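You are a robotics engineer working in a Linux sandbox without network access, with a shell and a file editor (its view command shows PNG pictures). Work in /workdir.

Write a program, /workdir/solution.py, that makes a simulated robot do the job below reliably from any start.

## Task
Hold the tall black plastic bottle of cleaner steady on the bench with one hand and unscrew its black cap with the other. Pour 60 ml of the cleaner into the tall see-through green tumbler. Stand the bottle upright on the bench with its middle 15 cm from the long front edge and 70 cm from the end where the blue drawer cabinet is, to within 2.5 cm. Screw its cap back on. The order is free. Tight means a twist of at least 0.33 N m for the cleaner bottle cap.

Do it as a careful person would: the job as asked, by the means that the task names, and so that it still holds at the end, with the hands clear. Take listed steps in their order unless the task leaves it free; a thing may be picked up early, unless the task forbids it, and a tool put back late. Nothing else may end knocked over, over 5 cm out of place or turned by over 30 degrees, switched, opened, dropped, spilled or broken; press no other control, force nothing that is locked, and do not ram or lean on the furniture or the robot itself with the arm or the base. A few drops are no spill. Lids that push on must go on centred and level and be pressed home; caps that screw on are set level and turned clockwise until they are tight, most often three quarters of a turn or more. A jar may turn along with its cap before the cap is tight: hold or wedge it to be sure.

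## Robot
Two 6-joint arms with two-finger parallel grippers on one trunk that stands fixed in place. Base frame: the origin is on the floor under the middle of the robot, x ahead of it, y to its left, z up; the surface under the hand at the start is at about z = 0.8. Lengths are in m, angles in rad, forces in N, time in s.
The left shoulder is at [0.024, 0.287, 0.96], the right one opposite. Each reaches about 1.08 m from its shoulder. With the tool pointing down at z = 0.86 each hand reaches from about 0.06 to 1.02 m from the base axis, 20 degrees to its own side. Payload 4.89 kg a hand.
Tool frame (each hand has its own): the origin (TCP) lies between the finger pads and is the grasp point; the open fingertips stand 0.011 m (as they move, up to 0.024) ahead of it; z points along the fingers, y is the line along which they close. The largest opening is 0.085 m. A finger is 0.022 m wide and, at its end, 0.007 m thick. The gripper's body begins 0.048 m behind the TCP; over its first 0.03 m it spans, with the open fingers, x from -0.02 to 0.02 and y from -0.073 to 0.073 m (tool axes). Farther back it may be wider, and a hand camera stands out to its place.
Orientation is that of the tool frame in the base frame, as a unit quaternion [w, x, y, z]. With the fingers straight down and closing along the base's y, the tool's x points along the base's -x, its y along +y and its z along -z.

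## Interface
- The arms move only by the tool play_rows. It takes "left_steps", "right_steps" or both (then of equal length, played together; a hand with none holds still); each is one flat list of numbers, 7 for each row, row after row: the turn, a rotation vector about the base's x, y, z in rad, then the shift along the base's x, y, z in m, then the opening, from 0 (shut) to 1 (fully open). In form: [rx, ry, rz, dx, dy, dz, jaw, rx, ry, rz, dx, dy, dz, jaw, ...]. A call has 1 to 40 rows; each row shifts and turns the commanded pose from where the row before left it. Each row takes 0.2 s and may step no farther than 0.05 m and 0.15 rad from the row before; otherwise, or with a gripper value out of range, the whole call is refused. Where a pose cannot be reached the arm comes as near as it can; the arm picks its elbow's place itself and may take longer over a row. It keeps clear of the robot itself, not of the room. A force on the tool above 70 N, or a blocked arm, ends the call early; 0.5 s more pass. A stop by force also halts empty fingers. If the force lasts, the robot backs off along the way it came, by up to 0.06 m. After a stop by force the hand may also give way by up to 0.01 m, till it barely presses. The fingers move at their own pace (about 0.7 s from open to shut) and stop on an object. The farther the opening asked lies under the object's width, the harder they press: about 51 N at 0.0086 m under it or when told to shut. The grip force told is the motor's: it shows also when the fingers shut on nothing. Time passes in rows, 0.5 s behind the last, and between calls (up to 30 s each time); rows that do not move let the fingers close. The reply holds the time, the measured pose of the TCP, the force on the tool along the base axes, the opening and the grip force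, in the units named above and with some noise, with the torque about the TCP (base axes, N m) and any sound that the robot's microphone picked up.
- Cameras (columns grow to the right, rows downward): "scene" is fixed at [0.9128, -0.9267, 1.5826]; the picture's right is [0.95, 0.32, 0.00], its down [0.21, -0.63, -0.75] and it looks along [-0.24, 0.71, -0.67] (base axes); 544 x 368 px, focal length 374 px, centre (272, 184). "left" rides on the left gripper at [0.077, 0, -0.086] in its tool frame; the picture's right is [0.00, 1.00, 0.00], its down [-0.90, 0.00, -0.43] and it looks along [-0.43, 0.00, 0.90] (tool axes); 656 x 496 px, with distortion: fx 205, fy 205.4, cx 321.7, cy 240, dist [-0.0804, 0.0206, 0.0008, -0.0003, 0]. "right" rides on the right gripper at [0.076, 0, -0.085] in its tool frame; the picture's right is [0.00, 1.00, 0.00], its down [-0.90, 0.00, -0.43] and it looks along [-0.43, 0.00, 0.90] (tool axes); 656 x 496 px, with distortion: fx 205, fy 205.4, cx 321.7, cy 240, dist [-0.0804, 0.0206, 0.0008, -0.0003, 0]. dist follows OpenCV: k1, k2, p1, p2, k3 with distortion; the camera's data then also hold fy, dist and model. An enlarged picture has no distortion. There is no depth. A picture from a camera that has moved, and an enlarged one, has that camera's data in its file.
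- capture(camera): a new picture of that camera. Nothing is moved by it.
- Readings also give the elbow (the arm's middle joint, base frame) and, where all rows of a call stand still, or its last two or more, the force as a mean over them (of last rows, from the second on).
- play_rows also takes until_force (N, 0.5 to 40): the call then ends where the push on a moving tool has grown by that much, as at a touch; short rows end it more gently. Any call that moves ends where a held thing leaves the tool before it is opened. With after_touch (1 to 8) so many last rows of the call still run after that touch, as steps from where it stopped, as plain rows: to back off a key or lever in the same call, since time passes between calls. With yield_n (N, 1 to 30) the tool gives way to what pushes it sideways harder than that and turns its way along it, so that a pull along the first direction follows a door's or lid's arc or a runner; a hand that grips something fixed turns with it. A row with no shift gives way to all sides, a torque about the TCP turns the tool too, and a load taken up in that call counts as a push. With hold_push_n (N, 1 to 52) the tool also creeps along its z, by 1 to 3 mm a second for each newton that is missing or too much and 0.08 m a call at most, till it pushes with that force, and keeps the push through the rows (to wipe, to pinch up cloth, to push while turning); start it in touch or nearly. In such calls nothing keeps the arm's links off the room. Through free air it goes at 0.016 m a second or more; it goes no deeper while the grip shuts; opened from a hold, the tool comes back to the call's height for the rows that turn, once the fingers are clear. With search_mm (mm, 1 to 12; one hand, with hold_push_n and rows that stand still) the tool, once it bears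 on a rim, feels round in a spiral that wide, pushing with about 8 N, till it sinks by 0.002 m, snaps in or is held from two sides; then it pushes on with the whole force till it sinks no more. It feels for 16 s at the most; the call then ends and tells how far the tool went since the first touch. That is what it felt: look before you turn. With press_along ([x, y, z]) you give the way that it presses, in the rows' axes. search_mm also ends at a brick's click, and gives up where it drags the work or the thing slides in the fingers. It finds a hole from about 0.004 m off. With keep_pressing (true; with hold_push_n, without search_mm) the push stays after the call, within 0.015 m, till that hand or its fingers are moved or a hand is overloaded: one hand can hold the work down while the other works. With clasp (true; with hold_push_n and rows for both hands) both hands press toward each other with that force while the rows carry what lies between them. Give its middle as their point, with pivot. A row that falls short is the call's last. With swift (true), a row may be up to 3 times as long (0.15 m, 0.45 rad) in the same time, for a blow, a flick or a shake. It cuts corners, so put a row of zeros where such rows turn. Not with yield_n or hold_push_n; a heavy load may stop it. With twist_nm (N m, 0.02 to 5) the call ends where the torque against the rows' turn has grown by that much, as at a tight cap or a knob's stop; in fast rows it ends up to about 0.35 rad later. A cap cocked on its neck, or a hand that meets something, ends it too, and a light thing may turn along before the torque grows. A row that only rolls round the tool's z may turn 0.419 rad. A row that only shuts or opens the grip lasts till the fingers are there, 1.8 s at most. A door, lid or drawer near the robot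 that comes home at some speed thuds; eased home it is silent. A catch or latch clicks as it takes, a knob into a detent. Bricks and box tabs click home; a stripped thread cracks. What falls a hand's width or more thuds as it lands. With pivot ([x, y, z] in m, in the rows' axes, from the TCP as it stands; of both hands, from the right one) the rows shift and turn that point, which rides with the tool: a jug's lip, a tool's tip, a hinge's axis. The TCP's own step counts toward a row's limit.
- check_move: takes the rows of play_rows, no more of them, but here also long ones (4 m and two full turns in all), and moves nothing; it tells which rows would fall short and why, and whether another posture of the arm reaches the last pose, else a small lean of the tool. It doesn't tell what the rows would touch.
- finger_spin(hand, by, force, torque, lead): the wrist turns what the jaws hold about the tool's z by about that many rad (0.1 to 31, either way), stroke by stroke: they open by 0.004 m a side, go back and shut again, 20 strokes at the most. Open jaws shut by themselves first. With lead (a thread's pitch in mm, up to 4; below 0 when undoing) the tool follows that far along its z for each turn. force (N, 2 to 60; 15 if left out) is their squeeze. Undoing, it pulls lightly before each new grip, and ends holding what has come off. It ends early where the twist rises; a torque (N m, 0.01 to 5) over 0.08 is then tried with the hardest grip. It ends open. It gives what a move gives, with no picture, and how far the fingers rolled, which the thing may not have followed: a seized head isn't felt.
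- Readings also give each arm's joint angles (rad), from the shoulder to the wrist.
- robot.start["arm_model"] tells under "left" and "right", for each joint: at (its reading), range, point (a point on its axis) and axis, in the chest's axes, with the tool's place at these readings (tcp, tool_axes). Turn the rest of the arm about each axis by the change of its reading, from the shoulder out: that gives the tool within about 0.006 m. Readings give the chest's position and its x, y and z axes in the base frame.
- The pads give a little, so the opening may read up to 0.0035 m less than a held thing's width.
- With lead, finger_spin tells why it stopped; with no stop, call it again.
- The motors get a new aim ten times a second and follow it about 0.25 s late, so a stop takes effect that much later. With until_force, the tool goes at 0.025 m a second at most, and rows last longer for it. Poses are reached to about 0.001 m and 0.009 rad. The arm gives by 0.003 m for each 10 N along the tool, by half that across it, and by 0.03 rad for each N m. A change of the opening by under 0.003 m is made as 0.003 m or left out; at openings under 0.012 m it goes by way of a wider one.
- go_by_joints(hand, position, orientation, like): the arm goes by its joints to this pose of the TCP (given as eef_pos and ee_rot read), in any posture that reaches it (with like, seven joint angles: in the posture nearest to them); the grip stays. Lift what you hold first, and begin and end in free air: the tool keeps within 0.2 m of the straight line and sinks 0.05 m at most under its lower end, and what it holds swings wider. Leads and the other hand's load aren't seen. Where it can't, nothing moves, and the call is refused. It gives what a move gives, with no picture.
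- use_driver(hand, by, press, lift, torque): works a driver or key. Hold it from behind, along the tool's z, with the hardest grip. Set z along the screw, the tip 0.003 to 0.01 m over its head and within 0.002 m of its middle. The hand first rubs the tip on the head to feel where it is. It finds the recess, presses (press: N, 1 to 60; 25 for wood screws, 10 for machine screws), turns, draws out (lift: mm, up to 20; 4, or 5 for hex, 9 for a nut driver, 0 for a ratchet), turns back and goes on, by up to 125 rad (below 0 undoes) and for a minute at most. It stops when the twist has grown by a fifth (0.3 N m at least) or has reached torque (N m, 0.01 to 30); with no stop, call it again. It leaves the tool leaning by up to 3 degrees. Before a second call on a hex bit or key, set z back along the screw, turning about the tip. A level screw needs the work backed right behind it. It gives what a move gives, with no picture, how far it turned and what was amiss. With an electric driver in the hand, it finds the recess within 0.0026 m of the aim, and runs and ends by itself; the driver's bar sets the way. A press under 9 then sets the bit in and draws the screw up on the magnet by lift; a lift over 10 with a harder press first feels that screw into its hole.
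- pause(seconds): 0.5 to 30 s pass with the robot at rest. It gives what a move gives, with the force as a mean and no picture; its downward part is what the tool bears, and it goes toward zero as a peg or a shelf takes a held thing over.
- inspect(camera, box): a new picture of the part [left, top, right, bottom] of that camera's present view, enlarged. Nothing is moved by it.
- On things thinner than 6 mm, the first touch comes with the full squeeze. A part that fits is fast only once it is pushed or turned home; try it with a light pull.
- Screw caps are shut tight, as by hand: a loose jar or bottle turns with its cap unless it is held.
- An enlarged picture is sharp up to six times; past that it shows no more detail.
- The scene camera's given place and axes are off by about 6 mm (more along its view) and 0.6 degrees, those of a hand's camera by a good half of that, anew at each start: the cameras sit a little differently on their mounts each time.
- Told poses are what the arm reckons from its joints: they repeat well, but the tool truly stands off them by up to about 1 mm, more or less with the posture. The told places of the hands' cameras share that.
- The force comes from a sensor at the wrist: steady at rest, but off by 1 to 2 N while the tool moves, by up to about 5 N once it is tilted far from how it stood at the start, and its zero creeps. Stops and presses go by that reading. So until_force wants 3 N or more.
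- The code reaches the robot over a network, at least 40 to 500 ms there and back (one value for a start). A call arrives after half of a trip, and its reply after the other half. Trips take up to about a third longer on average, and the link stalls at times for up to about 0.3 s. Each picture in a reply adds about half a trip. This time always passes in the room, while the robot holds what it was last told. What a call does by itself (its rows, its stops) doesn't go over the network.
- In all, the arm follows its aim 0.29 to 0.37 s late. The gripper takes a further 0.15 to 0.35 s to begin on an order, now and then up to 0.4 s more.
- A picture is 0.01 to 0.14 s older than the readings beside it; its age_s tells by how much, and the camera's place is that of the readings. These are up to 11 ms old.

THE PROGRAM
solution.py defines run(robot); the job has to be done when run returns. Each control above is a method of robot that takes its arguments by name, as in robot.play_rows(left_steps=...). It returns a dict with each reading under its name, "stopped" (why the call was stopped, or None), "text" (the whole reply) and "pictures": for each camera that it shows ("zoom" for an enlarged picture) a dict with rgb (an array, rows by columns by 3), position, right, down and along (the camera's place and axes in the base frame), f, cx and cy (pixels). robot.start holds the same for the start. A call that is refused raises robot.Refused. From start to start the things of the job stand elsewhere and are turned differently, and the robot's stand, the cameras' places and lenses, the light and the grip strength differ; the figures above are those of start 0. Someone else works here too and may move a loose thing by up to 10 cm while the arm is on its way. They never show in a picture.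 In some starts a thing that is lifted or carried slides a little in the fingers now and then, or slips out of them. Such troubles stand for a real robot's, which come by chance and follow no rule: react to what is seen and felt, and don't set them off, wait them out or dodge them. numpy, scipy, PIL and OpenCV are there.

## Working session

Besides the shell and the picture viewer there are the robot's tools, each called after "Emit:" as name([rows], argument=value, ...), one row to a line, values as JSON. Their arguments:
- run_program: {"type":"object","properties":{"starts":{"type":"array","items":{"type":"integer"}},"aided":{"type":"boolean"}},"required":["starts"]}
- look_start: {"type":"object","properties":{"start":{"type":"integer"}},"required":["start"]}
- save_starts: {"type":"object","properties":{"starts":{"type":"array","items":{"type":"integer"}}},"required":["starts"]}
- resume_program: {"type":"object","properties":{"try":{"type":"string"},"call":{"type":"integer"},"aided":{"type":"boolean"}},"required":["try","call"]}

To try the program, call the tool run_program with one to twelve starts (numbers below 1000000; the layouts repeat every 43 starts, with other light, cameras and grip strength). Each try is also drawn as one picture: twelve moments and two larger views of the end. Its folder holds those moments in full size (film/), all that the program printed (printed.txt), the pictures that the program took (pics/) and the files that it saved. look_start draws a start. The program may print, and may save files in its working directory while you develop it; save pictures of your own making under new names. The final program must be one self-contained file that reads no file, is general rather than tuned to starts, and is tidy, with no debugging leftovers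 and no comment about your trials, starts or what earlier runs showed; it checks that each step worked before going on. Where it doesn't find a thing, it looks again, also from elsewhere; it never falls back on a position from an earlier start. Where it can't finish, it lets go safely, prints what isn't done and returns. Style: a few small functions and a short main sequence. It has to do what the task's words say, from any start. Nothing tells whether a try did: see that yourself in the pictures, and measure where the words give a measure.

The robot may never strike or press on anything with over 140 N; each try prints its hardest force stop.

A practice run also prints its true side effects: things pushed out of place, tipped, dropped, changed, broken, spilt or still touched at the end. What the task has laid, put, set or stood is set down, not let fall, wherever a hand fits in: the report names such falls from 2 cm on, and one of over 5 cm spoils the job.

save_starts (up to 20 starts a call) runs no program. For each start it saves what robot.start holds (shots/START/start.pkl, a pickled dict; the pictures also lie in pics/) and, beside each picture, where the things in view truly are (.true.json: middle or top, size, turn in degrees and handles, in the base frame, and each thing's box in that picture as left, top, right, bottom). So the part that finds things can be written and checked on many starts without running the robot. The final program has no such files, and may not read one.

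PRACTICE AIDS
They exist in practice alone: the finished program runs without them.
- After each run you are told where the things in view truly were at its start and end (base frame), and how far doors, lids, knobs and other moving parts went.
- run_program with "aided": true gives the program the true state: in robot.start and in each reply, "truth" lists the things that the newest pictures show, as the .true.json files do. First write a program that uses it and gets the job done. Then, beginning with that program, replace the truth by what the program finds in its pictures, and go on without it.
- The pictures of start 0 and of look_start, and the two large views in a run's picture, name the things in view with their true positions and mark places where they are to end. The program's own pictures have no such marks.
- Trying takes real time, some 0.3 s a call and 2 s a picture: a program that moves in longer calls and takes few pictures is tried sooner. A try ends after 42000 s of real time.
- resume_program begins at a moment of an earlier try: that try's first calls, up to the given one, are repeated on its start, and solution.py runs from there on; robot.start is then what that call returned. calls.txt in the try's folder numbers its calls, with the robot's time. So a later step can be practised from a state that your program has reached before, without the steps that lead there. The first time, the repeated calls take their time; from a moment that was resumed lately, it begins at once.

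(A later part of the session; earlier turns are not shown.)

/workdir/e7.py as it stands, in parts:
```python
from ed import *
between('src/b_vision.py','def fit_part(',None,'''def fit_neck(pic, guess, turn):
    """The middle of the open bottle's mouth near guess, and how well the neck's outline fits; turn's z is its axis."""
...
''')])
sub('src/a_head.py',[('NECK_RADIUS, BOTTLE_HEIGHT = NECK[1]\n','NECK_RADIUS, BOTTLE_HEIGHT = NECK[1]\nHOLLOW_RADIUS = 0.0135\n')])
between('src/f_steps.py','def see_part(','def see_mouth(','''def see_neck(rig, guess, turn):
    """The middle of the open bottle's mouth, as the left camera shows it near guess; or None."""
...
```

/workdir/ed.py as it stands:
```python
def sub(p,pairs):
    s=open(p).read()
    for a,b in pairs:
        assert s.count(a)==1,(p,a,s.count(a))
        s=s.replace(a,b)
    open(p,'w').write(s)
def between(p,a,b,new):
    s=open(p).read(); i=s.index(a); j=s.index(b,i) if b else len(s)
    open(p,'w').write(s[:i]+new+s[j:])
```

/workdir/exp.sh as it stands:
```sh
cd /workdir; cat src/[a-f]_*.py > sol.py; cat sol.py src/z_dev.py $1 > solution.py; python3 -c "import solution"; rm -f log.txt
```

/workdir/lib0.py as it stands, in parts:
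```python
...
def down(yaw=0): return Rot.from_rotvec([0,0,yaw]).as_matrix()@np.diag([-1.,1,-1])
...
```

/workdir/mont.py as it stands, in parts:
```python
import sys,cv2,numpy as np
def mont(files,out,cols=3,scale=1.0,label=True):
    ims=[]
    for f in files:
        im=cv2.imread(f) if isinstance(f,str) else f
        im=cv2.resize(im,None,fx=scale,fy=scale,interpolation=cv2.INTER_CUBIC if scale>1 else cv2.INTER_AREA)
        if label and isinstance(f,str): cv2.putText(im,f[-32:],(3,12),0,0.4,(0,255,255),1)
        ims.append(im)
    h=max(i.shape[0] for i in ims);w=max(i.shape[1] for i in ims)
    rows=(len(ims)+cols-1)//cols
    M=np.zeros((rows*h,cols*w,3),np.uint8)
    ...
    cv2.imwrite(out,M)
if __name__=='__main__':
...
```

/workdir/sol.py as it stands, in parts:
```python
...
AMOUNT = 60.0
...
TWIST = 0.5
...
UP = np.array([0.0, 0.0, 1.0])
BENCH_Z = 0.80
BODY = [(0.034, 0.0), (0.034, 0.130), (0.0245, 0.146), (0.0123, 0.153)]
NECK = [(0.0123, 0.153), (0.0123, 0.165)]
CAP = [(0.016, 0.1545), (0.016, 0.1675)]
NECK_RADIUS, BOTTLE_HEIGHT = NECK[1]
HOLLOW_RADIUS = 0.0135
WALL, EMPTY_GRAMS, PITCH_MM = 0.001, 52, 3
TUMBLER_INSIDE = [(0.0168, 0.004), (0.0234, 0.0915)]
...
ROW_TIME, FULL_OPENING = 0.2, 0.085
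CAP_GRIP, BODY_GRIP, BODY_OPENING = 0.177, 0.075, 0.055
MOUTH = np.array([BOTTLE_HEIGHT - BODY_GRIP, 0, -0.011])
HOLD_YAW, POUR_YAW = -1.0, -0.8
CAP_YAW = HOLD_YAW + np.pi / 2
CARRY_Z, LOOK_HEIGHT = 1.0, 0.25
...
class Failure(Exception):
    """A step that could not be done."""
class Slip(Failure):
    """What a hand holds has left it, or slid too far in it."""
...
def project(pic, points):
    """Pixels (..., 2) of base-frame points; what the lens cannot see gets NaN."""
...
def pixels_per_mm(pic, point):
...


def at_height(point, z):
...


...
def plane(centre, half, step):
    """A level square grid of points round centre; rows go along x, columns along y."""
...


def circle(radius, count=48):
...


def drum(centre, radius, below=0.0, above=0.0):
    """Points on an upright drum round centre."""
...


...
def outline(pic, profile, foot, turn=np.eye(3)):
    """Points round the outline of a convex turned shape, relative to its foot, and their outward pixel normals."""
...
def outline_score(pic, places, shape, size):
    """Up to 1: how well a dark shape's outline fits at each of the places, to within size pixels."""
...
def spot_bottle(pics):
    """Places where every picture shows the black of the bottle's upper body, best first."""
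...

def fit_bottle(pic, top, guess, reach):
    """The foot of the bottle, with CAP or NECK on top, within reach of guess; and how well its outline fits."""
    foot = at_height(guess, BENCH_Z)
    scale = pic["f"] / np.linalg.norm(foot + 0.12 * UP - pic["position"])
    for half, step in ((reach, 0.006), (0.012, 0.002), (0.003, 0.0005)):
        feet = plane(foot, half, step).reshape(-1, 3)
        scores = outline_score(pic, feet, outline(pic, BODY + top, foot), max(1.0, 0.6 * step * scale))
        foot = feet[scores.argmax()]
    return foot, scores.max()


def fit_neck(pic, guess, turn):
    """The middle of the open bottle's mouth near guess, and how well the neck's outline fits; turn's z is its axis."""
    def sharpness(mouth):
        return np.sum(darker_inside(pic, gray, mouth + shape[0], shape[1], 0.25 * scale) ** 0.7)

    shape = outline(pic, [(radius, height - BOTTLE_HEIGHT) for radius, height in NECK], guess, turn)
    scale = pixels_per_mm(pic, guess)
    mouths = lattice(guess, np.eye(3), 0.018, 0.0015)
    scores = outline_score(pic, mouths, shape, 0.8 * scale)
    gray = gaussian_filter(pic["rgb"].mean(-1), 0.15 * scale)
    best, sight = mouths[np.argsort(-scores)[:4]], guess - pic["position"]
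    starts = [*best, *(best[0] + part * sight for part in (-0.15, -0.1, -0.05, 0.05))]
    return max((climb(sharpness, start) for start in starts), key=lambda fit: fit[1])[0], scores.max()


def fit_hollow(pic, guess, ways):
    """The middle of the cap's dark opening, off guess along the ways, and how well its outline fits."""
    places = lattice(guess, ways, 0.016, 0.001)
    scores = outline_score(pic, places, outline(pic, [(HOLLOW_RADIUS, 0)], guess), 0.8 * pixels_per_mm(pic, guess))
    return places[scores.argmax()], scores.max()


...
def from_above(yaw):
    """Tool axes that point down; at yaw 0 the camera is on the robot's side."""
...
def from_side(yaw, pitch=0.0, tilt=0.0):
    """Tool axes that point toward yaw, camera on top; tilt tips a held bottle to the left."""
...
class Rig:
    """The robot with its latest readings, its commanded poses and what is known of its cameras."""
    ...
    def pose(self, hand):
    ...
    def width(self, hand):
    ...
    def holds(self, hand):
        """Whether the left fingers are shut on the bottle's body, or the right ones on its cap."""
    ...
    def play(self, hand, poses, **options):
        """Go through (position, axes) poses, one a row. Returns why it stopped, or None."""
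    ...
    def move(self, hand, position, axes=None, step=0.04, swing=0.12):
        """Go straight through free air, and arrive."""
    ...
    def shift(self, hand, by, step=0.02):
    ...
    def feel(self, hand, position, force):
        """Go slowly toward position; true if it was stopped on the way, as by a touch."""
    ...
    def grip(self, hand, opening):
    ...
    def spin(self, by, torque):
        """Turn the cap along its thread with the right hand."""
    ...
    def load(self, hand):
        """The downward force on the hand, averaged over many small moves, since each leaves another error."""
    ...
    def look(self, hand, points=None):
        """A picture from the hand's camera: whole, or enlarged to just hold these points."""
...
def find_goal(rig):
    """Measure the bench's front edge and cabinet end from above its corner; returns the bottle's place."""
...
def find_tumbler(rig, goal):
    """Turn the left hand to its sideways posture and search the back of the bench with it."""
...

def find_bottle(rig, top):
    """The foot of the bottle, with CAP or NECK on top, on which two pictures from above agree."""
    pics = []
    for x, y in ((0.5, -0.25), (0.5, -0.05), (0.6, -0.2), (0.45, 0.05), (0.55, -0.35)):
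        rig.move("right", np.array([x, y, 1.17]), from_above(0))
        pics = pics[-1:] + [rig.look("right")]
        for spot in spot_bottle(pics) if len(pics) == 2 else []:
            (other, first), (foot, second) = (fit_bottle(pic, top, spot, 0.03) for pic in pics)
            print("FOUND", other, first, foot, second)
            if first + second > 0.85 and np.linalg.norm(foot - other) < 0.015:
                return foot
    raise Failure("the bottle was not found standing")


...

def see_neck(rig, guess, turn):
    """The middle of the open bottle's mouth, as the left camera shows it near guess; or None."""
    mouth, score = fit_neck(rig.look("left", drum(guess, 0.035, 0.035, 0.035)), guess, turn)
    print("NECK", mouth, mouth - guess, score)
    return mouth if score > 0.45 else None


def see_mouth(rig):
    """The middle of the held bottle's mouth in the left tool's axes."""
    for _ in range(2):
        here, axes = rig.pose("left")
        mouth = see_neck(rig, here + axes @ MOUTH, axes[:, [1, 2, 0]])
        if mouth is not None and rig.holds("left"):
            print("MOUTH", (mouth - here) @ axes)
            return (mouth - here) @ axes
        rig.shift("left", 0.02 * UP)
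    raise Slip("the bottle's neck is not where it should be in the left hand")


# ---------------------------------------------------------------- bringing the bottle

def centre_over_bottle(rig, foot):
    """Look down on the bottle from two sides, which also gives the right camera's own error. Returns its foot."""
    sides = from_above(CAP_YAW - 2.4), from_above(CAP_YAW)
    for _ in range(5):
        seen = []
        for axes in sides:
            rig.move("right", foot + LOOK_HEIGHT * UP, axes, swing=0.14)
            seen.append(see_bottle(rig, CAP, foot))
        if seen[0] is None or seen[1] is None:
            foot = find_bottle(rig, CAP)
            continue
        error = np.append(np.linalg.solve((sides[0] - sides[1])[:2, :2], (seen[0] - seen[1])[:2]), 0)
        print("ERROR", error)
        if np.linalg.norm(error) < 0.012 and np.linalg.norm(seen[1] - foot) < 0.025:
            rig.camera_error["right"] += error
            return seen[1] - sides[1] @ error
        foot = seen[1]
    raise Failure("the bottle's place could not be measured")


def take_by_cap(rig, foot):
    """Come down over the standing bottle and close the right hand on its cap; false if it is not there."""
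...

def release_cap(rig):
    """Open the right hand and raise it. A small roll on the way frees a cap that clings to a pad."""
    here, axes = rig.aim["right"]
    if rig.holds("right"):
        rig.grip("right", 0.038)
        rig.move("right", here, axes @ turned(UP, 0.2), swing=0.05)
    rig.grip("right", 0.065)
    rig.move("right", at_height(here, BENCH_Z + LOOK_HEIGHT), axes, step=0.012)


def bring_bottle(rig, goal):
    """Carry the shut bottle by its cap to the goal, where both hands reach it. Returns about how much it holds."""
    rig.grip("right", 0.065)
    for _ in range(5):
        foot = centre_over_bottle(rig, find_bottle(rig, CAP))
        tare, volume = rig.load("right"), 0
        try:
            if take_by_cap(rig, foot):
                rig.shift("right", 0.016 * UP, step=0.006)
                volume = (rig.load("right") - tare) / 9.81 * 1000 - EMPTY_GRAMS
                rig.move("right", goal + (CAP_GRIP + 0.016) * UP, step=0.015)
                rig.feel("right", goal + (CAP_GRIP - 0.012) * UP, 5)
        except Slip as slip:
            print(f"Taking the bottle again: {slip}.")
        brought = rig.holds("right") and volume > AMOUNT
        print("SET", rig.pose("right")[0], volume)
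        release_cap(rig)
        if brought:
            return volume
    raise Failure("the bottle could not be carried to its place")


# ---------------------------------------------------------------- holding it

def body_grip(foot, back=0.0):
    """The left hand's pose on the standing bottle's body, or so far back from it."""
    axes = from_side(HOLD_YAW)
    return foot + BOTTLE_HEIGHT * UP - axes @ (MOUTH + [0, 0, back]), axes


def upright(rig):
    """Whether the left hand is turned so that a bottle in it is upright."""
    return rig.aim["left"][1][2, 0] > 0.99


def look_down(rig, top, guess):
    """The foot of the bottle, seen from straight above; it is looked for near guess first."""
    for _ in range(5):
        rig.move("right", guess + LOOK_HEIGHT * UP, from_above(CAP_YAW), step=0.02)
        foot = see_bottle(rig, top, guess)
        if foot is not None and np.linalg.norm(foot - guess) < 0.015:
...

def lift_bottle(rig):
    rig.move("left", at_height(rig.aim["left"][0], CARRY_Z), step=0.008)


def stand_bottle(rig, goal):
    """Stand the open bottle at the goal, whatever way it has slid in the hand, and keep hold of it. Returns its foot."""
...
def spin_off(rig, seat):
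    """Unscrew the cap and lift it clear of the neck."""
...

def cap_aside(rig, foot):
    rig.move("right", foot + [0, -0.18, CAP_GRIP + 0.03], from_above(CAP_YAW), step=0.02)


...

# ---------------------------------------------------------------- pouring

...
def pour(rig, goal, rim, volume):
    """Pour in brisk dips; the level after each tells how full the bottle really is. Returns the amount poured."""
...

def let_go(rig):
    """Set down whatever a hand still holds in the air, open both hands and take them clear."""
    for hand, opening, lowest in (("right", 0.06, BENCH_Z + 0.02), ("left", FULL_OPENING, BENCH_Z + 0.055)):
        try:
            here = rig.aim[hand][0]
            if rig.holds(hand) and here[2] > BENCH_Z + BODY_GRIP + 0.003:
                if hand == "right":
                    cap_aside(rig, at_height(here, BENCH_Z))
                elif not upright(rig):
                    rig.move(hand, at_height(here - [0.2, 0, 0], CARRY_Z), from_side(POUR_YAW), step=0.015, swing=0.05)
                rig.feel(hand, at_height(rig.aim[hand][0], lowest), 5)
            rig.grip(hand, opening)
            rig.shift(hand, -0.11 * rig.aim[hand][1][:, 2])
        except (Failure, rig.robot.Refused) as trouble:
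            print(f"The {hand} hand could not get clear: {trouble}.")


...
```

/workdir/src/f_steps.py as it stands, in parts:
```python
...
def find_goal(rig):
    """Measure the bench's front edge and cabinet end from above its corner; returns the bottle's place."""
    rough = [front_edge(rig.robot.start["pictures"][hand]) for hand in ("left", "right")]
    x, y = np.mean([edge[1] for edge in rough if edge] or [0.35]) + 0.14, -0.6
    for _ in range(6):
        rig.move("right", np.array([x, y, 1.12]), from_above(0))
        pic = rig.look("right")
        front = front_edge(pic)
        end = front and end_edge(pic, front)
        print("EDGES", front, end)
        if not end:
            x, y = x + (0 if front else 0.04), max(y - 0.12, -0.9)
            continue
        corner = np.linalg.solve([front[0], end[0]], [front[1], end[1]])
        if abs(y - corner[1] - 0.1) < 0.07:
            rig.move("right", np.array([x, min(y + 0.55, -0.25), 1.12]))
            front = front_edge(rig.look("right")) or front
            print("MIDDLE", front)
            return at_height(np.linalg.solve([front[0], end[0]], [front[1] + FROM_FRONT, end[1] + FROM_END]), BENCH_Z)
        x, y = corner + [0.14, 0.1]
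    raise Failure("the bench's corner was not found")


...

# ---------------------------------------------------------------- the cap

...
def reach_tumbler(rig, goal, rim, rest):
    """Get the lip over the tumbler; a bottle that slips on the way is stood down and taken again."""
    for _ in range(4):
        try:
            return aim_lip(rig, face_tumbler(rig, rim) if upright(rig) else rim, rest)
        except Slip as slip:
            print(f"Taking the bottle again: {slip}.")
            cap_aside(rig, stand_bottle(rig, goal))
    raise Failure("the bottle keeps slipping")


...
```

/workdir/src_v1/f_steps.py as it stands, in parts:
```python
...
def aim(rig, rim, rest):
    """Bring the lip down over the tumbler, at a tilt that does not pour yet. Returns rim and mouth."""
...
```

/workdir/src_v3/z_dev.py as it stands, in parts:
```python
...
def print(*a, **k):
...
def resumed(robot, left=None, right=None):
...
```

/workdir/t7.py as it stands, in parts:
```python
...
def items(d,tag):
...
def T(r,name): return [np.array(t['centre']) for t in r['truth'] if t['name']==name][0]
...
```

```bash
cd /workdir && rm -rf src_v3b && cp -r src src_v3b && cat > e8.py <<'E'
from ed import *
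import re
sub('src/a_head.py',[('''NECK_RADIUS, BOTTLE_HEIGHT = NECK[1]
HOLLOW_RADIUS = 0.0135
''','''SHUT, OPEN, LOOSE_CAP = BODY + CAP, BODY + NECK, [(0.016, 0.0), (0.016, 0.013)]
NECK_RADIUS, BOTTLE_HEIGHT = NECK[1]
'''),
('CAP_GRIP, BODY_GRIP, BODY_OPENING = 0.177, 0.075, 0.055\n','CAP_GRIP, LOOSE_CAP_GRIP, BODY_GRIP = 0.177, 0.0245, 0.075\nCAP_OPENING, BODY_OPENING = 0.065, 0.055\n')])
between('src/b_vision.py','def fit_hollow(',None,'')
between('src/b_vision.py','def fit_bottle(','def fit_neck(','''def fit_standing(pic, shape, guess, reach):
    """The foot of a dark shape that stands on the bench within reach of guess, and how well its outline fits."""
    foot = at_height(guess, BENCH_Z)
    scale = pic["f"] / np.linalg.norm(foot + np.mean(shape, 0)[1] * UP - pic["position"])
    for half, step in ((reach, 0.006), (0.012, 0.002), (0.003, 0.0005)):
        feet = plane(foot, half, step).reshape(-1, 3)
        scores = outline_score(pic, feet, outline(pic, shape, foot), max(1.0, 0.6 * step * scale))
        foot = feet[scores.argmax()]
    return foot, scores.max()


''')
F='src/f_steps.py'
between(F,'def find_bottle(','def see_neck(','''def find_bottle(rig, shape):
    """The foot of the SHUT or OPEN bottle, on which two pictures from above agree."""
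    pics = []
    for x, y in ((0.5, -0.25), (0.5, -0.05), (0.6, -0.2), (0.45, 0.05), (0.55, -0.35)):
        rig.move("right", np.array([x, y, 1.17]), from_above(0))
        pics = pics[-1:] + [rig.look("right")]
        for spot in spot_bottle(pics) if len(pics) == 2 else []:
            (other, first), (foot, second) = (fit_standing(pic, shape, spot, 0.03) for pic in pics)
            print("FOUND", other, first, foot, second)
            if first + second > 0.85 and np.linalg.norm(foot - other) < 0.015:
                return foot
    raise Failure("the bottle was not found standing")


def find_cap(rig, goal):
    """The foot of the loose cap on the bare front of the bench, on which two pictures from above agree."""
    for aside in (-0.1, -0.3, 0.05, -0.45):
        middle = goal + aside * np.array([0, 1, 0])
        move_over(rig, middle + LOOK_HEIGHT * UP)
        spot, first = fit_standing(rig.look("right"), LOOSE_CAP, middle, 0.14)
        move_over(rig, spot + 0.2 * UP)
        foot, second = fit_standing(rig.look("right"), LOOSE_CAP, spot, 0.03)
        print("LOOSE", spot, first, foot, second)
        if min(first, second) > 0.55 and np.linalg.norm(foot - spot) < 0.008:
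            return foot
    raise Failure("the cap was not found on the bench")


def see_bottle(rig, shape, guess):
    """The standing bottle's foot, as the right camera shows it near guess; or None."""
    foot, score = fit_standing(rig.look("right"), shape, guess, 0.03)
    print("BOTTLE", foot, score)
    return foot if score > 0.25 else None


''')
between(F,'def see_neck(','# ---------------------------------------------------------------- bringing','''def see_mouth(rig):
    """The middle of the held bottle's mouth in the left tool's axes."""
    for _ in range(2):
        here, axes = rig.pose("left")
        guess = here + axes @ MOUTH
        mouth, score = fit_neck(rig.look("left", drum(guess, 0.035, 0.035, 0.035)), guess, axes[:, [1, 2, 0]])
        print("MOUTH", (mouth - here) @ axes, score)
        if score > 0.45 and rig.holds("left"):
            return (mouth - here) @ axes
        rig.shift("left", 0.02 * UP)
    raise Slip("the bottle's neck is not where it should be in the left hand")


''')
between(F,'def release_cap(','def lift_bottle(','''def bring_bottle(rig, goal):
    """Carry the shut bottle by its cap to the goal and hand it to the left hand. Returns about how much it holds."""
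    for _ in range(5):
        rig.grip("right", CAP_OPENING)
        rig.move("right", at_height(rig.aim["right"][0], BENCH_Z + 0.32), step=0.012)
        foot = centre_over_bottle(rig, find_bottle(rig, SHUT))
        tare = rig.load("right")
        if not take_by_cap(rig, foot):
            continue
        try:
            rig.shift("right", 0.016 * UP, step=0.006)
            volume = (rig.load("right") - tare) / 9.81 * 1000 - EMPTY_GRAMS
            rig.move("right", goal + (CAP_GRIP + 0.016) * UP, step=0.015)
            rig.feel("right", goal + (CAP_GRIP - 0.012) * UP, 5)
            print("SET", rig.pose("right")[0], volume)
            rig.move("left", body_grip(goal, 0.13)[0] + [0.05, 0.05, 0.12], from_side(HOLD_YAW))
            if rig.holds("right") and volume > AMOUNT and take_by_body(rig, SHUT, goal, 0.008):
                rig.grip("right", 0.048)
                return volume
        except Slip as slip:
            print(f"Taking the bottle again: {slip}.")
    raise Failure("the bottle could not be carried to its place")


# ---------------------------------------------------------------- holding it

def body_grip(foot, back=0.0):
    """The left hand's pose on the standing bottle's body, or so far back from it."""
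    axes = from_side(HOLD_YAW)
    return foot + BOTTLE_HEIGHT * UP - axes @ (MOUTH + [0, 0, back]), axes


def upright(rig):
    """Whether the left hand is turned so that a bottle in it is upright."""
    return rig.aim["left"][1][2, 0] > 0.99


def look_down(rig, shape, guess):
    """The foot of the bottle, seen from straight above; it is looked for near guess first."""
    for _ in range(5):
        move_over(rig, guess + LOOK_HEIGHT * UP)
        foot = see_bottle(rig, shape, guess)
        if foot is not None and np.linalg.norm(foot - guess) < 0.015:
            return foot
        guess = find_bottle(rig, shape) if foot is None else foot
    raise Failure("the bottle's place could not be measured")


def take_by_body(rig, shape, foot, within):
    """Close the left hand round the bottle, if the right camera still shows it that near foot; true if it holds."""
    rig.move("left", *body_grip(foot, 0.12), step=0.03)
    rig.move("left", *body_grip(foot, 0.07), step=0.02)
    seen = see_bottle(rig, shape, foot)
    if seen is not None and np.linalg.norm(seen - foot) < within:
        rig.move("left", *body_grip(foot), step=0.005)
        rig.grip("left", BODY_OPENING)
        if rig.holds("left"):
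            return True
        rig.grip("left", FULL_OPENING)
    rig.move("left", *body_grip(foot, 0.12), step=0.015)
    return False


def hold_afresh(rig):
    """Let the open bottle settle flat on the bench and take it again. Returns its foot."""
    here, axes = rig.pose("left")
    if not upright(rig):
        raise Failure("the bottle has fallen out of the hand")
    rig.grip("left", FULL_OPENING)
    rig.shift("left", -0.12 * axes[:, 2], step=0.015)
    foot = at_height(here + axes @ MOUTH, BENCH_Z)
    for _ in range(4):
        foot = look_down(rig, OPEN, foot)
        if take_by_body(rig, OPEN, foot, 0.005):
            return foot
    raise Failure("the left hand could not take the bottle")


''')
between(F,'def cap_aside(','# ---------------------------------------------------------------- pouring','''def move_over(rig, position):
    """Move the right hand, fingers down. If the cap drops out of it on the way, it goes on empty."""
    try:
        rig.move("right", position, from_above(CAP_YAW), step=0.02)
    except Slip as slip:
        print(f"The cap has to be picked up: {slip}.")
        rig.move("right", position, from_above(CAP_YAW), step=0.02)


def cap_aside(rig, foot):
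    move_over(rig, foot + [0, -0.18, CAP_GRIP + 0.03])


def unscrew(rig, foot):
    """Take the cap off the bottle that the left hand holds, and keep it aside."""
    rig.move("right", foot + CAP_GRIP * UP, step=0.004)
    spin_off(rig, foot + CAP_GRIP * UP)
    cap_aside(rig, foot)


def fetch_cap(rig, goal):
    """Pick the cap up from the bench, with the bottle out of the way."""
    if upright(rig):
        lift_bottle(rig)
        rig.move("left", at_height(goal + [0.05, 0.32, 0], CARRY_Z), step=0.015)
    for _ in range(4):
        rig.grip("right", CAP_OPENING)
        foot = find_cap(rig, goal)
        move_over(rig, foot + 0.05 * UP)
        if not rig.feel("right", foot + LOOSE_CAP_GRIP * UP, 4):
            rig.grip("right", 0)
        move_over(rig, foot + (CAP_GRIP + 0.03) * UP)
        cap_aside(rig, goal)
        if rig.holds("right"):
            return
    raise Failure("the cap could not be picked up")


def held_sideways(rig):
    """Whether the cap, eased off a little, meets the neck when it is moved to either side."""
    here, axes = rig.pose("right")
    pushes = []
    for side in (0, 0.005, -0.005):
        rig.move("right", here + 0.002 * UP + side * axes[:, 0], step=0.003)
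        pushes.append(rig.now["right_ft_force"] @ axes[:, 0])
    rig.move("right", here, step=0.003)
    print("SIDEWAYS", np.round(pushes, 1))
    return pushes[2] - pushes[1] > 3.5


def seat_cap(rig, seat):
    """Set the cap on the neck by feel, from one start after another; true once it is on."""
    for offset in (0, *circle(0.004, 4)):
        rig.move("right", seat + offset + 0.025 * UP, from_above(CAP_YAW), step=0.008)
        rig.play("right", [rig.aim["right"]] * 12, hold_push_n=6, search_mm=7)
        print("SEATED", rig.pose("right")[0] - seat, np.zeros(3) + offset)
        if held_sideways(rig):
            return True
        rig.move("right", at_height(rig.aim["right"][0], seat[2] + 0.025), step=0.008)
    return False


def screw_on(rig, foot):
    """Seat the cap, let it settle level and turn it; true once it is tight, else it is off the neck again."""
    seat = foot + CAP_GRIP * UP
    if not seat_cap(rig, seat):
        set_down(rig, "right")
        return False
    rig.grip("right", 0.048)
    rig.move("right", seat + 0.003 * UP, from_above(CAP_YAW), step=0.005)
    reply = rig.spin(12, TWIST)
    if rig.width("right") < 0.043:
        rig.shift("right", 0.03 * UP)
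    elif "torque asked" in (reply["stopped"] or "") and abs(reply["fingers rolled"]) > 3.5:
        return True
    else:
        spin_off(rig, seat)
    return False


def stand_and_close(rig, goal):
    """Stand the bottle at the goal and screw its cap on, which is picked up first if it has dropped."""
    for _ in range(4):
        try:
            cap_aside(rig, goal)
            if not rig.holds("right"):
                fetch_cap(rig, goal)
            foot = stand_bottle(rig, goal)
            if rig.holds("right") and screw_on(rig, foot):
                return
        except Slip as slip:
            print(f"Trying again: {slip}.")
    raise Failure("the cap could not be screwed on")


''')
between(F,'def let_go(',None,'''def set_down(rig, hand):
    """Set down what the hand still holds in the air, open it and take it clear."""
    here = rig.aim[hand][0]
    if rig.holds(hand) and hand == "right":
        cap_aside(rig, at_height(here, BENCH_Z))
        rig.feel(hand, at_height(rig.aim[hand][0], BENCH_Z + 0.015), 5)
    elif rig.holds(hand) and here[2] > BENCH_Z + BODY_GRIP + 0.003:
        if not upright(rig):
            rig.move(hand, at_height(here - [0.2, 0, 0], CARRY_Z), from_side(POUR_YAW), step=0.015, swing=0.05)
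        rig.feel(hand, at_height(rig.aim[hand][0], BENCH_Z + 0.03), 5)
    rig.grip(hand, CAP_OPENING if hand == "right" else FULL_OPENING)
    rig.shift(hand, -0.11 * rig.aim[hand][1][:, 2])


def let_go(rig):
    for hand in ("right", "left"):
        try:
            set_down(rig, hand)
        except (Failure, rig.robot.Refused) as trouble:
            print(f"The {hand} hand could not get clear: {trouble}.")


def leave_in_place(rig, goal):
    """Let go and see that the shut bottle stands at the goal; if not, carry it there again."""
    for _ in range(3):
        let_go(rig)
        if np.linalg.norm(look_down(rig, SHUT, goal) - goal) < 0.015:
            rig.shift("right", 0.08 * UP)
            return
        bring_bottle(rig, goal)
    raise Failure("the bottle does not stay at its place")


def run(robot):
    rig = Rig(robot)
    undone = ["unscrewing the cap", "pouring 60 ml", "screwing the cap on", "leaving the bottle at its place"]
    try:
        goal = find_goal(rig)
        print("GOAL", goal)
        rim = find_tumbler(rig, goal)
        volume = bring_bottle(rig, goal)
        unscrew(rig, goal)
        undone.remove("unscrewing the cap")
        try:
            print(f"Poured {pour(rig, goal, rim, volume):.0f} ml.")
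            undone.remove("pouring 60 ml")
        except Failure as trouble:
            print(f"Trouble: {trouble}.")
        stand_and_close(rig, goal)
        undone.remove("screwing the cap on")
        leave_in_place(rig, goal)
        undone.remove("leaving the bottle at its place")
    except (Failure, robot.Refused) as trouble:
        print(f"Trouble: {trouble}.")
        let_go(rig)
    print("Not done: " + ", ".join(undone) + "." if undone else "Done.")
''')
s=open(F).read()
s=s.replace('see_bottle(rig, CAP,','see_bottle(rig, SHUT,').replace('find_bottle(rig, CAP)','find_bottle(rig, SHUT)')
open(F,'w').write(s)
E
python3 e8.py && sh build.sh && python3 -m pyflakes sol.py; grep -n "CAP)\|CAP," src/f_steps.py; tail -c 200 src/b_vision.py | cat -A | tail -4
cat > x7.py <<'E'

def run(robot):
    # resume 029_start31 after the bottle is re-taken: unseated and seated readings, then the normal capping
    rig=resumed(robot,left=BODY_OPENING/FULL_OPENING,right=0.0)
    here,axes=rig.pose("left"); foot=at_height(here+axes@MOUTH,BENCH_Z); seat=foot+CAP_GRIP*UP
    for off in ([0.009,0.005,0],[-0.005,0.004,0]):
        rig.move("right",seat+off+0.025*UP,from_above(CAP_YAW),step=0.008)
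        rig.play("right",[rig.aim["right"]]*12,hold_push_n=6)
        print("off",off,rig.pose("right")[0]-seat,held_sideways(rig))
        rig.move("right",at_height(rig.aim["right"][0],seat[2]+0.025),step=0.008)
    print("tight",screw_on(rig,foot))
    leave_in_place(rig,foot)
E
sh exp.sh x7.py
```

```text
69:        spot, first = fit_standing(rig.look("right"), LOOSE_CAP, middle, 0.14)
71:        foot, second = fit_standing(rig.look("right"), LOOSE_CAP, spot, 0.03)
    starts = [*best, *(best[0] + part * sight for part in (-0.15, -0.1, -0.05, 0.05))]$
    return max((climb(sharpness, start) for start in starts), key=lambda fit: fit[1])[0], scores.max()$
$
$
python3.13: No module named pyflakes
```

Emit:
resume_program(try="029_start31", call=143, aided=true)

```text
start 31: the program ran to its end; ended at 375 s after 40 calls; force stops 0; side effects: none; picture: runs/031_start31/film.png
truly, at the start (base frame, m): cleaner bottle middle [0.534, -0.085, 0.882], turned -41.0 degrees; rinse tumbler middle [0.897, 0.018, 0.846], turned -90.0 degrees; front bench strip top [0.48, -0.15, 0.8], turned -90.0 degrees; cleaner bottle cap middle [0.534, -0.085, 0.962], turned -41.0 degrees
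truly, at the end (base frame, m): cleaner bottle middle [0.48, -0.25, 0.882], turned -57.0 degrees; rinse tumbler middle [0.897, 0.018, 0.846], turned -90.0 degrees; front bench strip top [0.48, -0.15, 0.8], turned -90.0 degrees; cleaner bottle cap middle [0.48, -0.25, 0.962], turned -42.0 degrees; airbrush handle middle [0.707, -0.076, 0.806], turned -6.0 degrees; big cleaning brush middle [0.739, -0.23, 0.804], turned -4.0 degrees; small cleaning brush middle [0.724, -0.217, 0.803], turned -51.0 degrees; airbrush body middle [0.756, -0.097, 0.808], turned 101.0 degrees; air valve middle [0.736, -0.031, 0.806], turned 51.0 degrees; small plastic cup middle [0.767, -0.152, 0.816], turned -90.0 degrees; paper towel middle [0.775, -0.132, 0.803], its own corners [[0.65, 0.006, 0.8], [0.647, -0.248, 0.8], [0.899, -0.277, 0.8], [0.894, -0.01, 0.833]], 100% lying open; wooden clay tool middle [0.774, -0.299, 0.805], turned -94.0 degrees; needle guide middle [0.779, -0.039, 0.803], turned -174.0 degrees; blue paintbrush middle [0.789, -0.236, 0.803], turned -58.0 degrees; steel pick middle [0.781, -0.317, 0.803], turned -85.0 degrees; sculpting spatula middle [0.789, -0.328, 0.802], turned -84.0 degrees
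truly, parts that move: turntable plate turns from 0 (shut) to 360 (open) degrees: 0 at the start, 0 to 0 on the way, 0 at the end; spray trigger slides from 0 (shut) to 3 (open) mm: -0 at the start, -0 to -0 on the way, -0 at the end; regulator knob turns from 0 (shut) to 280 (open) degrees: 0 at the start, 0 to 0 on the way, 0 at the end; compressor power key slides from 0 (shut) to 2 (open) mm: -0 at the start, -0 to -0 on the way, -0 at the end; drain lever turns from 0 (shut) to 90 (open) degrees: -0 at the start, -0 to -0 on the way, -0 at the end; pliers handle turns from 0 (shut) to 28 (open) degrees: -0 at the start, -0 to -0 on the way, -0 at the end
off [0.009, 0.005, 0] [0.009  0.0059 0.0114] False
off [-0.005, 0.004, 0] [-0.005   0.0034  0.0115] False
tight True
```

```bash
cd /workdir && cut -c1-220 runs/031_start31/log.txt
```

```text
SIDEWAYS [ 0.2 -0.3  0. ]
off [0.009, 0.005, 0] [0.009  0.0059 0.0114] False
SIDEWAYS [-0.4 -1.   1.7]
off [-0.005, 0.004, 0] [-0.005   0.0034  0.0115] False
  [16 t=301.1 play_rows stopped: stopped in row 12 (right hand): it sank and bears again, or is held from two sides; the commanded pose is now the measured one]
SEATED [-0.0006 -0.0024  0.001 ] [0. 0. 0.]
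SIDEWAYS [-0.1 -0.1  0. ]
  [23 t=323.1 play_rows stopped: stopped in row 12 (right hand): it sank and bears again, or is held from two sides; the commanded pose is now the measured one]
SEATED [ 0.0036 -0.0042 -0.0014] [0.004 0.    0.   ]
SIDEWAYS [-0.8 -5.2  4.6]
  [30 t=362.3 finger_spin stopped: the twist at the wrist rose to the torque asked for]
SPIN the twist at the wrist rose to the torque asked for 5.271 [ 0.481  -0.2513  0.9786] 0.0481 0.0621
tight True
  [p36 t=373.3 right {' bottle': ([0.48, -0.25, 0.882], 0), 'tumbler': ([0.897, 0.018, 0.846], 0), 'tle cap': ([0.48, -0.25, 0.962], 0)}]
BOTTLE [ 0.478 -0.252  0.8  ] 0.64296985
```

```bash
cd /workdir && sed -i 's/pushes\[2\] - pushes\[1\] > 3.5/pushes[2] - pushes[1] > 4.5/' src/f_steps.py && cat > x8.py <<'E'

def run(robot):
    rig=resumed(robot,left=BODY_OPENING/FULL_OPENING,right=0.0)
    here,axes=rig.pose("left"); foot=at_height(here+axes@MOUTH,BENCH_Z)
    stand_and_close(rig,foot)
    leave_in_place(rig,foot)
    print("end")
E
sh exp.sh x8.py
```

```text
(no output)
```

Emit:
resume_program(try="029_start32", call=93, aided=true)

```text
start 32: the program crashed; ended at 243 s after 34 calls; force stops 0; side effects: cleaner bottle is still touched; cleaner bottle/cap is still touched; picture: runs/032_start32/film.png
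truly, at the start (base frame, m): cleaner bottle middle [0.605, -0.007, 0.882], turned 43.0 degrees; rinse tumbler middle [0.947, 0.119, 0.846], turned -90.0 degrees; front bench strip top [0.53, -0.05, 0.8], turned -90.0 degrees; cleaner bottle cap middle [0.605, -0.007, 0.962], turned 43.0 degrees
truly, at the end (base frame, m): cleaner bottle middle [0.546, -0.166, 0.966], turned 50.0 degrees; rinse tumbler middle [0.947, 0.119, 0.846], turned -90.0 degrees; cleaner bottle cap middle [0.551, -0.156, 1.055], turned -148.0 degrees; big cleaning brush middle [0.789, -0.13, 0.804], turned -4.0 degrees; small cleaning brush middle [0.774, -0.117, 0.803], turned -51.0 degrees; wooden clay tool middle [0.824, -0.199, 0.805], turned -94.0 degrees; airbrush handle middle [0.757, 0.024, 0.806], turned -6.0 degrees; small plastic cup middle [0.817, -0.052, 0.816], turned -90.0 degrees; steel pick middle [0.831, -0.217, 0.803], turned -85.0 degrees; sculpting spatula middle [0.839, -0.227, 0.802], turned -84.0 degrees; airbrush body middle [0.806, 0.003, 0.808], turned 101.0 degrees; paper towel middle [0.825, -0.031, 0.803], its own corners [[0.7, 0.106, 0.8], [0.697, -0.148, 0.8], [0.949, -0.177, 0.8], [0.944, 0.09, 0.833]], 100% lying open; blue paintbrush middle [0.839, -0.136, 0.803], turned -58.0 degrees; pliers handle middle [0.854, -0.248, 0.806], turned to -0.0 degrees (shut 0.0, open 28.0); pliers middle [0.847, -0.263, 0.805], turned -73.0 degrees; air valve middle [0.786, 0.069, 0.806], turned 51.0 degrees
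truly, parts that move: turntable plate turns from 0 (shut) to 360 (open) degrees: 0 at the start, 0 to 0 on the way, 0 at the end; pliers handle turns from 0 (shut) to 28 (open) degrees: -0 at the start, -0 to -0 on the way, -0 at the end; regulator knob turns from 0 (shut) to 280 (open) degrees: 0 at the start, 0 to 0 on the way, 0 at the end; spray trigger slides from 0 (shut) to 3 (open) mm: -0 at the start, -0 to -0 on the way, -0 at the end
Trying again: the left hand lost its hold.
Traceback (most recent call last):
  File "solution.py", line 1020, in run
    stand_and_close(rig,foot)
    ~~~~~~~~~~~~~~~^^^^^^^^^^
  File "solution.py", line 834, in stand_and_close
    foot = stand_bottle(rig, goal)
  File "solution.py", line 714, in stand_bottle
    lift_bottle(rig)
    ~~~~~~~~~~~^^^^^
  File "solution.py", line 705, in lift_bottle
    rig.move("left", at_height(rig.aim["left"][0], CARRY_Z), step=0.008)
    ~~~~~~~~^^^^^^^^^^^^^^^^^^^^^^^^^^^^^^^^^^^^^^^^^^^^^^^^^^^^^^^^^^^^
  File "solution.py", line 447, in move
    raise Failure(f"the {hand} hand did not get to {np.round(position, 2)}: {stopped or 'out of reach'}")
<run_path>.Failure: the left hand did not get to [ 0.55 -0.17  1.  ]: out of reach
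```

```bash
cd /workdir && cut -c1-220 $(ls -d runs/03*_start32 | tail -1)/log.txt
```

```text
  [2 t=180.8 play_rows stopped: stopped in row 13 (left hand): the held thing left the tool; the commanded pose is now the measured one]
Trying again: the left hand lost its hold.
  [p8 t=192.6 right {' bottle': ([0.548, -0.163, 0.882], 0), 'tumbler': ([0.947, 0.119, 0.846], 0), 'tle cap': ([0.551, -0.317, 0.806], 180)}]
  [p10 t=195.0 right {' bottle': ([0.548, -0.163, 0.882], 0), 'tumbler': ([0.947, 0.119, 0.846], 0), 'tle cap': ([0.551, -0.317, 0.806], 180)}]
LOOSE [ 0.5486 -0.3141  0.8   ] 0.71284974 [ 0.5491 -0.3156  0.8   ] 0.6618006
  [p19 t=216.8 right {' bottle': ([0.548, -0.163, 0.882], 0), 'tumbler': ([0.947, 0.119, 0.846], 0), 'tle cap': ([0.581, 0.185, 1.033], 180)}]
BOTTLE [0.5957 0.2267 0.8   ] 0.091929555
  [p21 t=220.6 right {' bottle': ([0.548, -0.163, 0.882], 0), 'tumbler': ([0.947, 0.119, 0.846], 0), 'tle cap': ([0.501, -0.248, 1.152], 180)}]
  [p23 t=223.2 right {' bottle': ([0.548, -0.163, 0.882], 0), 'tumbler': ([0.947, 0.119, 0.846], 0), 'tle cap': ([0.501, -0.048, 1.152], 180)}]
FOUND [ 0.548  -0.1615  0.8   ] 0.6290488 [ 0.549  -0.1595  0.8   ] 0.670248
  [p25 t=226.4 right {' bottle': ([0.548, -0.163, 0.882], 0), 'tumbler': ([0.947, 0.119, 0.846], 0), 'tle cap': ([0.55, -0.158, 1.033], 180)}]
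BOTTLE [ 0.5465 -0.162   0.8   ] 0.55256295
  [p28 t=232.2 right {' bottle': ([0.548, -0.163, 0.882], 0), 'tumbler': ([0.947, 0.119, 0.846], 0), 'tle cap': ([0.55, -0.158, 1.033], 180)}]
BOTTLE [ 0.546 -0.162  0.8  ] 0.5361891
STAND [ 0.0099 -0.0164  0.    ]
```

```bash
cd /workdir && cat > t22.py <<'E'
from t7 import *
from mont import mont
ims=[]
def crop(p,c,r,tag):
    uv=project(p,c); s=pixels_per_mm(p,c)*r*1000
    M=np.array([[s/130,0,uv[0]-s],[0,s/130,uv[1]-s]])
    im=cv2.warpAffine(p['rgb'][:,:,::-1],M,(260,260),flags=cv2.WARP_INVERSE_MAP|cv2.INTER_CUBIC)
    im=np.ascontiguousarray((255*(im/255.)**0.6).astype(np.uint8)); cv2.putText(im,tag,(3,16),0,0.5,(0,255,255),1); ims.append(im)
for n in (8,10,19,25,28):
    p,r=pickle.load(open(f'runs/032_start32/p{n}.pkl','rb')); crop(p,T(r,'cleaner bottle cap'),0.035,f'up {n}')
for s in (26,27,29,30,33,34,35):
    n,(p,r),l=list(items(f'runs/029_start{s}','BOTTLE'))[-3]
    here,ax=pose(r,'right'); crop(p,here+0.016*ax[:,2],0.035,f'{s} p{n}')
mont(ims,'v/a.png',6,1.0)
E
python3 t22.py
```

```text
(no output)
```

View /workdir/v/a.png

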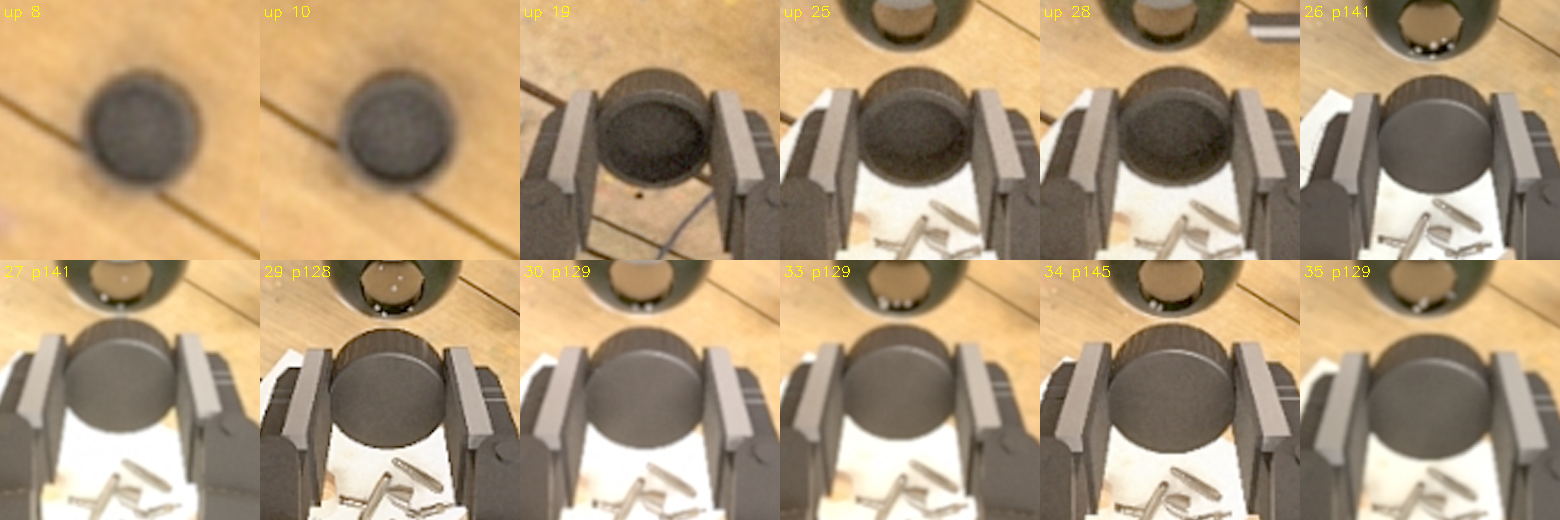

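```bash
cd /workdir && cat > e9.py <<'E'
from ed import *
F='src/f_steps.py'
between(F,'def hold_afresh(','# ---------------------------------------------------------------- the cap','''def take_standing(rig, foot):
    """Take the open bottle that stands near foot with the left hand, guided by the right camera."""
    for _ in range(4):
        foot = look_down(rig, OPEN, foot)
        if take_by_body(rig, OPEN, foot, 0.005):
            return
    raise Failure("the left hand could not take the bottle")


def held_foot(rig):
    """Where the bottle's foot is, if it has not slid in the left hand."""
    here, axes = rig.aim["left"]
    return here + axes @ (MOUTH - [BOTTLE_HEIGHT, 0, 0])


def lift_bottle(rig):
    rig.move("left", at_height(rig.aim["left"][0], CARRY_Z), step=0.008)


def stand_bottle(rig, goal):
    """Stand the open bottle at the goal; it is let go and taken afresh, so that it is flat on the bench."""
    grip, axes = body_grip(goal)
    for _ in range(5):
        print("STAND", held_foot(rig) - goal)
        if rig.holds("left") and np.linalg.norm(held_foot(rig) - goal) < 0.01:
            return
        try:
            if rig.holds("left"):
                cap_aside(rig, goal)
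                lift_bottle(rig)
                rig.move("left", at_height(grip, CARRY_Z), axes, step=0.02, swing=0.05)
                rig.feel("left", grip - 0.02 * UP, 6)
        except Slip as slip:
            print(f"Taking the bottle again: {slip}.")
        if not upright(rig):
            raise Failure("the bottle has fallen out of the hand")
        foot = at_height(held_foot(rig), BENCH_Z)
        let_off(rig, "left")
        take_standing(rig, foot)
    raise Failure("the bottle could not be stood at its place")


''')
sub(F,[('''def take_by_body(''','''def let_off(rig, hand):
    """Open the hand and draw it back."""
    rig.grip(hand, CAP_OPENING if hand == "right" else FULL_OPENING)
    rig.shift(hand, -0.12 * rig.aim[hand][1][:, 2], step=0.015)


def take_by_body('''),
('''    if upright(rig):
        lift_bottle(rig)
        rig.move("left", at_height(goal + [0.05''','''    if upright(rig) and rig.holds("left"):
        cap_aside(rig, goal)
        lift_bottle(rig)
        rig.move("left", at_height(goal + [0.05'''),
('''def held_sideways(''','''def roll_cap(rig, middle):
    """Pinch the cap by its faces with the left hand, roll it half a turn about middle and take it back."""
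    grip = middle + (CAP_GRIP - np.mean(CAP, 0)[1]) * UP
    rig.move("right", grip, from_above(HOLD_YAW + np.pi), step=0.02)
    rig.move("left", middle, step=0.01)
    rig.grip("left", 0)
    let_off(rig, "right")
    for tilt in (0, np.pi / 2):
        rig.move("left", middle, from_side(HOLD_YAW, tilt=tilt))
    rig.move("right", grip, step=0.01)
    rig.grip("right", 0)


def turn_cap_over(rig):
    """Leave the bottle standing while both hands turn the cap over."""
    foot = held_foot(rig)
    middle = foot + [0.1, 0.2, 0.19]
    apart = middle - 0.1 * from_side(HOLD_YAW)[:, 2]
    let_off(rig, "left")
    rig.move("left", apart, from_side(HOLD_YAW, tilt=-np.pi / 2), step=0.02)
    rig.grip("left", 0.045)
    try:
        roll_cap(rig, middle)
    except Slip as slip:
        print(f"The cap has to be picked up: {slip}.")
    rig.grip("left", 0.045)
    rig.move("left", apart, step=0.01)
    cap_aside(rig, foot)
    rig.move("left", apart, from_side(HOLD_YAW))
    rig.grip("left", FULL_OPENING)
    take_standing(rig, foot)


def held_sideways('''),
('''def screw_on(rig, foot):
    """Seat the cap, let it settle level and turn it; true once it is tight, else it is off the neck again."""
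    seat = foot + CAP_GRIP * UP
    if not seat_cap(rig, seat):
        set_down(rig, "right")
''','''def screw_on(rig):
    """Seat the cap, let it settle level and turn it; true once it is tight. One that will not seat is turned over."""
    seat = held_foot(rig) + CAP_GRIP * UP
    if not seat_cap(rig, seat):
        turn_cap_over(rig)
'''),
('''    for _ in range(4):
        try:
            cap_aside(rig, goal)
            if not rig.holds("right"):
                fetch_cap(rig, goal)
            foot = stand_bottle(rig, goal)
            if rig.holds("right") and screw_on(rig, foot):
''','''    for _ in range(6):
        try:
            if not rig.holds("right"):
                fetch_cap(rig, goal)
            stand_bottle(rig, goal)
            if rig.holds("right") and screw_on(rig):
'''),
('''            cap_aside(rig, stand_bottle(rig, goal))
''','''            stand_bottle(rig, goal)
            cap_aside(rig, goal)
'''),
('''    rig.grip(hand, CAP_OPENING if hand == "right" else FULL_OPENING)
    rig.shift(hand, -0.11 * rig.aim[hand][1][:, 2])
''','''    let_off(rig, hand)
'''),
('''        return True
    else:
        spin_off''','''        rig.grip("right", CAP_OPENING)
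        return True
    else:
        spin_off'''),
])
E
python3 e9.py && cat > x8.py <<'E'

def run(robot):
    rig=resumed(robot,left=BODY_OPENING/FULL_OPENING,right=0.0)
    goal=np.array([0.5365,-0.146,0.8])
    try:
        stand_and_close(rig,goal)
        leave_in_place(rig,goal)
    except Failure as e: print("Failure",e)
    print("end")
E
sh exp.sh x8.py
```

```text
(no output)
```

Emit:
resume_program(try="029_start32", call=93, aided=true)

```text
start 32: the program ran to its end; ended at 217 s after 23 calls; force stops 0; side effects: cleaner bottle is still touched; picture: runs/033_start32/film.png
truly, at the start (base frame, m): cleaner bottle middle [0.605, -0.007, 0.882], turned 43.0 degrees; rinse tumbler middle [0.947, 0.119, 0.846], turned -90.0 degrees; front bench strip top [0.53, -0.05, 0.8], turned -90.0 degrees; cleaner bottle cap middle [0.605, -0.007, 0.962], turned 43.0 degrees
truly, at the end (base frame, m): cleaner bottle middle [0.581, 0.18, 0.969], turned 50.0 degrees; rinse tumbler middle [0.947, 0.119, 0.846], turned -90.0 degrees; front bench strip top [0.53, -0.05, 0.8], turned -90.0 degrees; airbrush handle middle [0.757, 0.024, 0.806], turned -6.0 degrees; air valve middle [0.786, 0.069, 0.806], turned 51.0 degrees; needle case middle [0.834, 0.145, 0.808], turned 69.0 degrees; blank toy head middle [0.78, -0.685, 0.914], turned -90.0 degrees; airbrush body middle [0.806, 0.003, 0.808], turned 101.0 degrees; blank vinyl toy middle [0.78, -0.685, 0.855], turned -90.0 degrees; turntable plate middle [0.78, -0.685, 0.819], turned to 0.0 degrees (shut 0.0, open 360.0); small plastic cup middle [0.817, -0.052, 0.816], turned -90.0 degrees; paper towel middle [0.825, -0.031, 0.803], its own corners [[0.7, 0.106, 0.8],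 [0.697, -0.148, 0.8], [0.949, -0.177, 0.8], [0.944, 0.09, 0.833]], 100% lying open; airbrush needle middle [0.87, 0.019, 0.801], turned 4.0 degrees; green paint jar cap middle [0.947, 0.186, 0.872], turned -15.0 degrees; big cleaning brush middle [0.789, -0.13, 0.804], turned -4.0 degrees; spout cap middle [0.918, -0.365, 0.931], turned -90.0 degrees
truly, parts that move: pliers handle turns from 0 (shut) to 28 (open) degrees: -0 at the start, -0 to -0 on the way, -0 at the end; turntable plate turns from 0 (shut) to 360 (open) degrees: 0 at the start, 0 to 0 on the way, 0 at the end
Failure the cap was not found on the bench
end
```

```bash
cd /workdir && sed -E "s/'tumbler': \([^)]*\), //" $(ls -d runs/03*_start32 | tail -1)/log.txt | cut -c1-170
```

```text
  [p6 t=190.8 right {' bottle': ([0.581, 0.18, 0.969], 0), 'tle cap': ([0.615, -0.289, 0.806], 0)}]
  [p8 t=193.2 right {' bottle': ([0.581, 0.18, 0.969], 0), 'tle cap': ([0.615, -0.289, 0.806], 0)}]
LOOSE [ 0.6125 -0.2865  0.8   ] 0.4767102 [ 0.613 -0.287  0.8  ] 0.47916102
  [p10 t=196.6 right {' bottle': ([0.581, 0.179, 0.969], 0), 'tle cap': ([0.615, -0.289, 0.806], 0)}]
  [p12 t=200.1 right {' bottle': ([0.581, 0.18, 0.969], 0), 'tle cap': ([0.615, -0.289, 0.806], 0)}]
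LOOSE [ 0.6135 -0.289   0.8   ] 0.61294854 [ 0.613  -0.2875  0.8   ] 0.49160245
  [p14 t=203.7 right {' bottle': ([0.581, 0.18, 0.969], 0), 'tle cap': ([0.615, -0.289, 0.806], 0)}]
  [p16 t=206.7 right {' bottle': ([0.581, 0.18, 0.969], 0), 'tumbler': ([0.947, 0.119, 0.846], 0)}]
LOOSE [ 0.6735 -0.042   0.8   ] 0.11844532 [ 0.678  -0.0415  0.8   ] 0.103425026
  [p18 t=213.8 right {' bottle': ([0.581, 0.179, 0.969], 0), 'tle cap': ([0.615, -0.289, 0.806], 0)}]
  [p20 t=216.8 right {' bottle': ([0.581, 0.18, 0.969], 0), 'tle cap': ([0.615, -0.289, 0.806], 0)}]
LOOSE [ 0.564 -0.464  0.8  ] 0.10670589 [ 0.577 -0.455  0.8  ] 0.11599764
Failure the cap was not found on the bench
end
```

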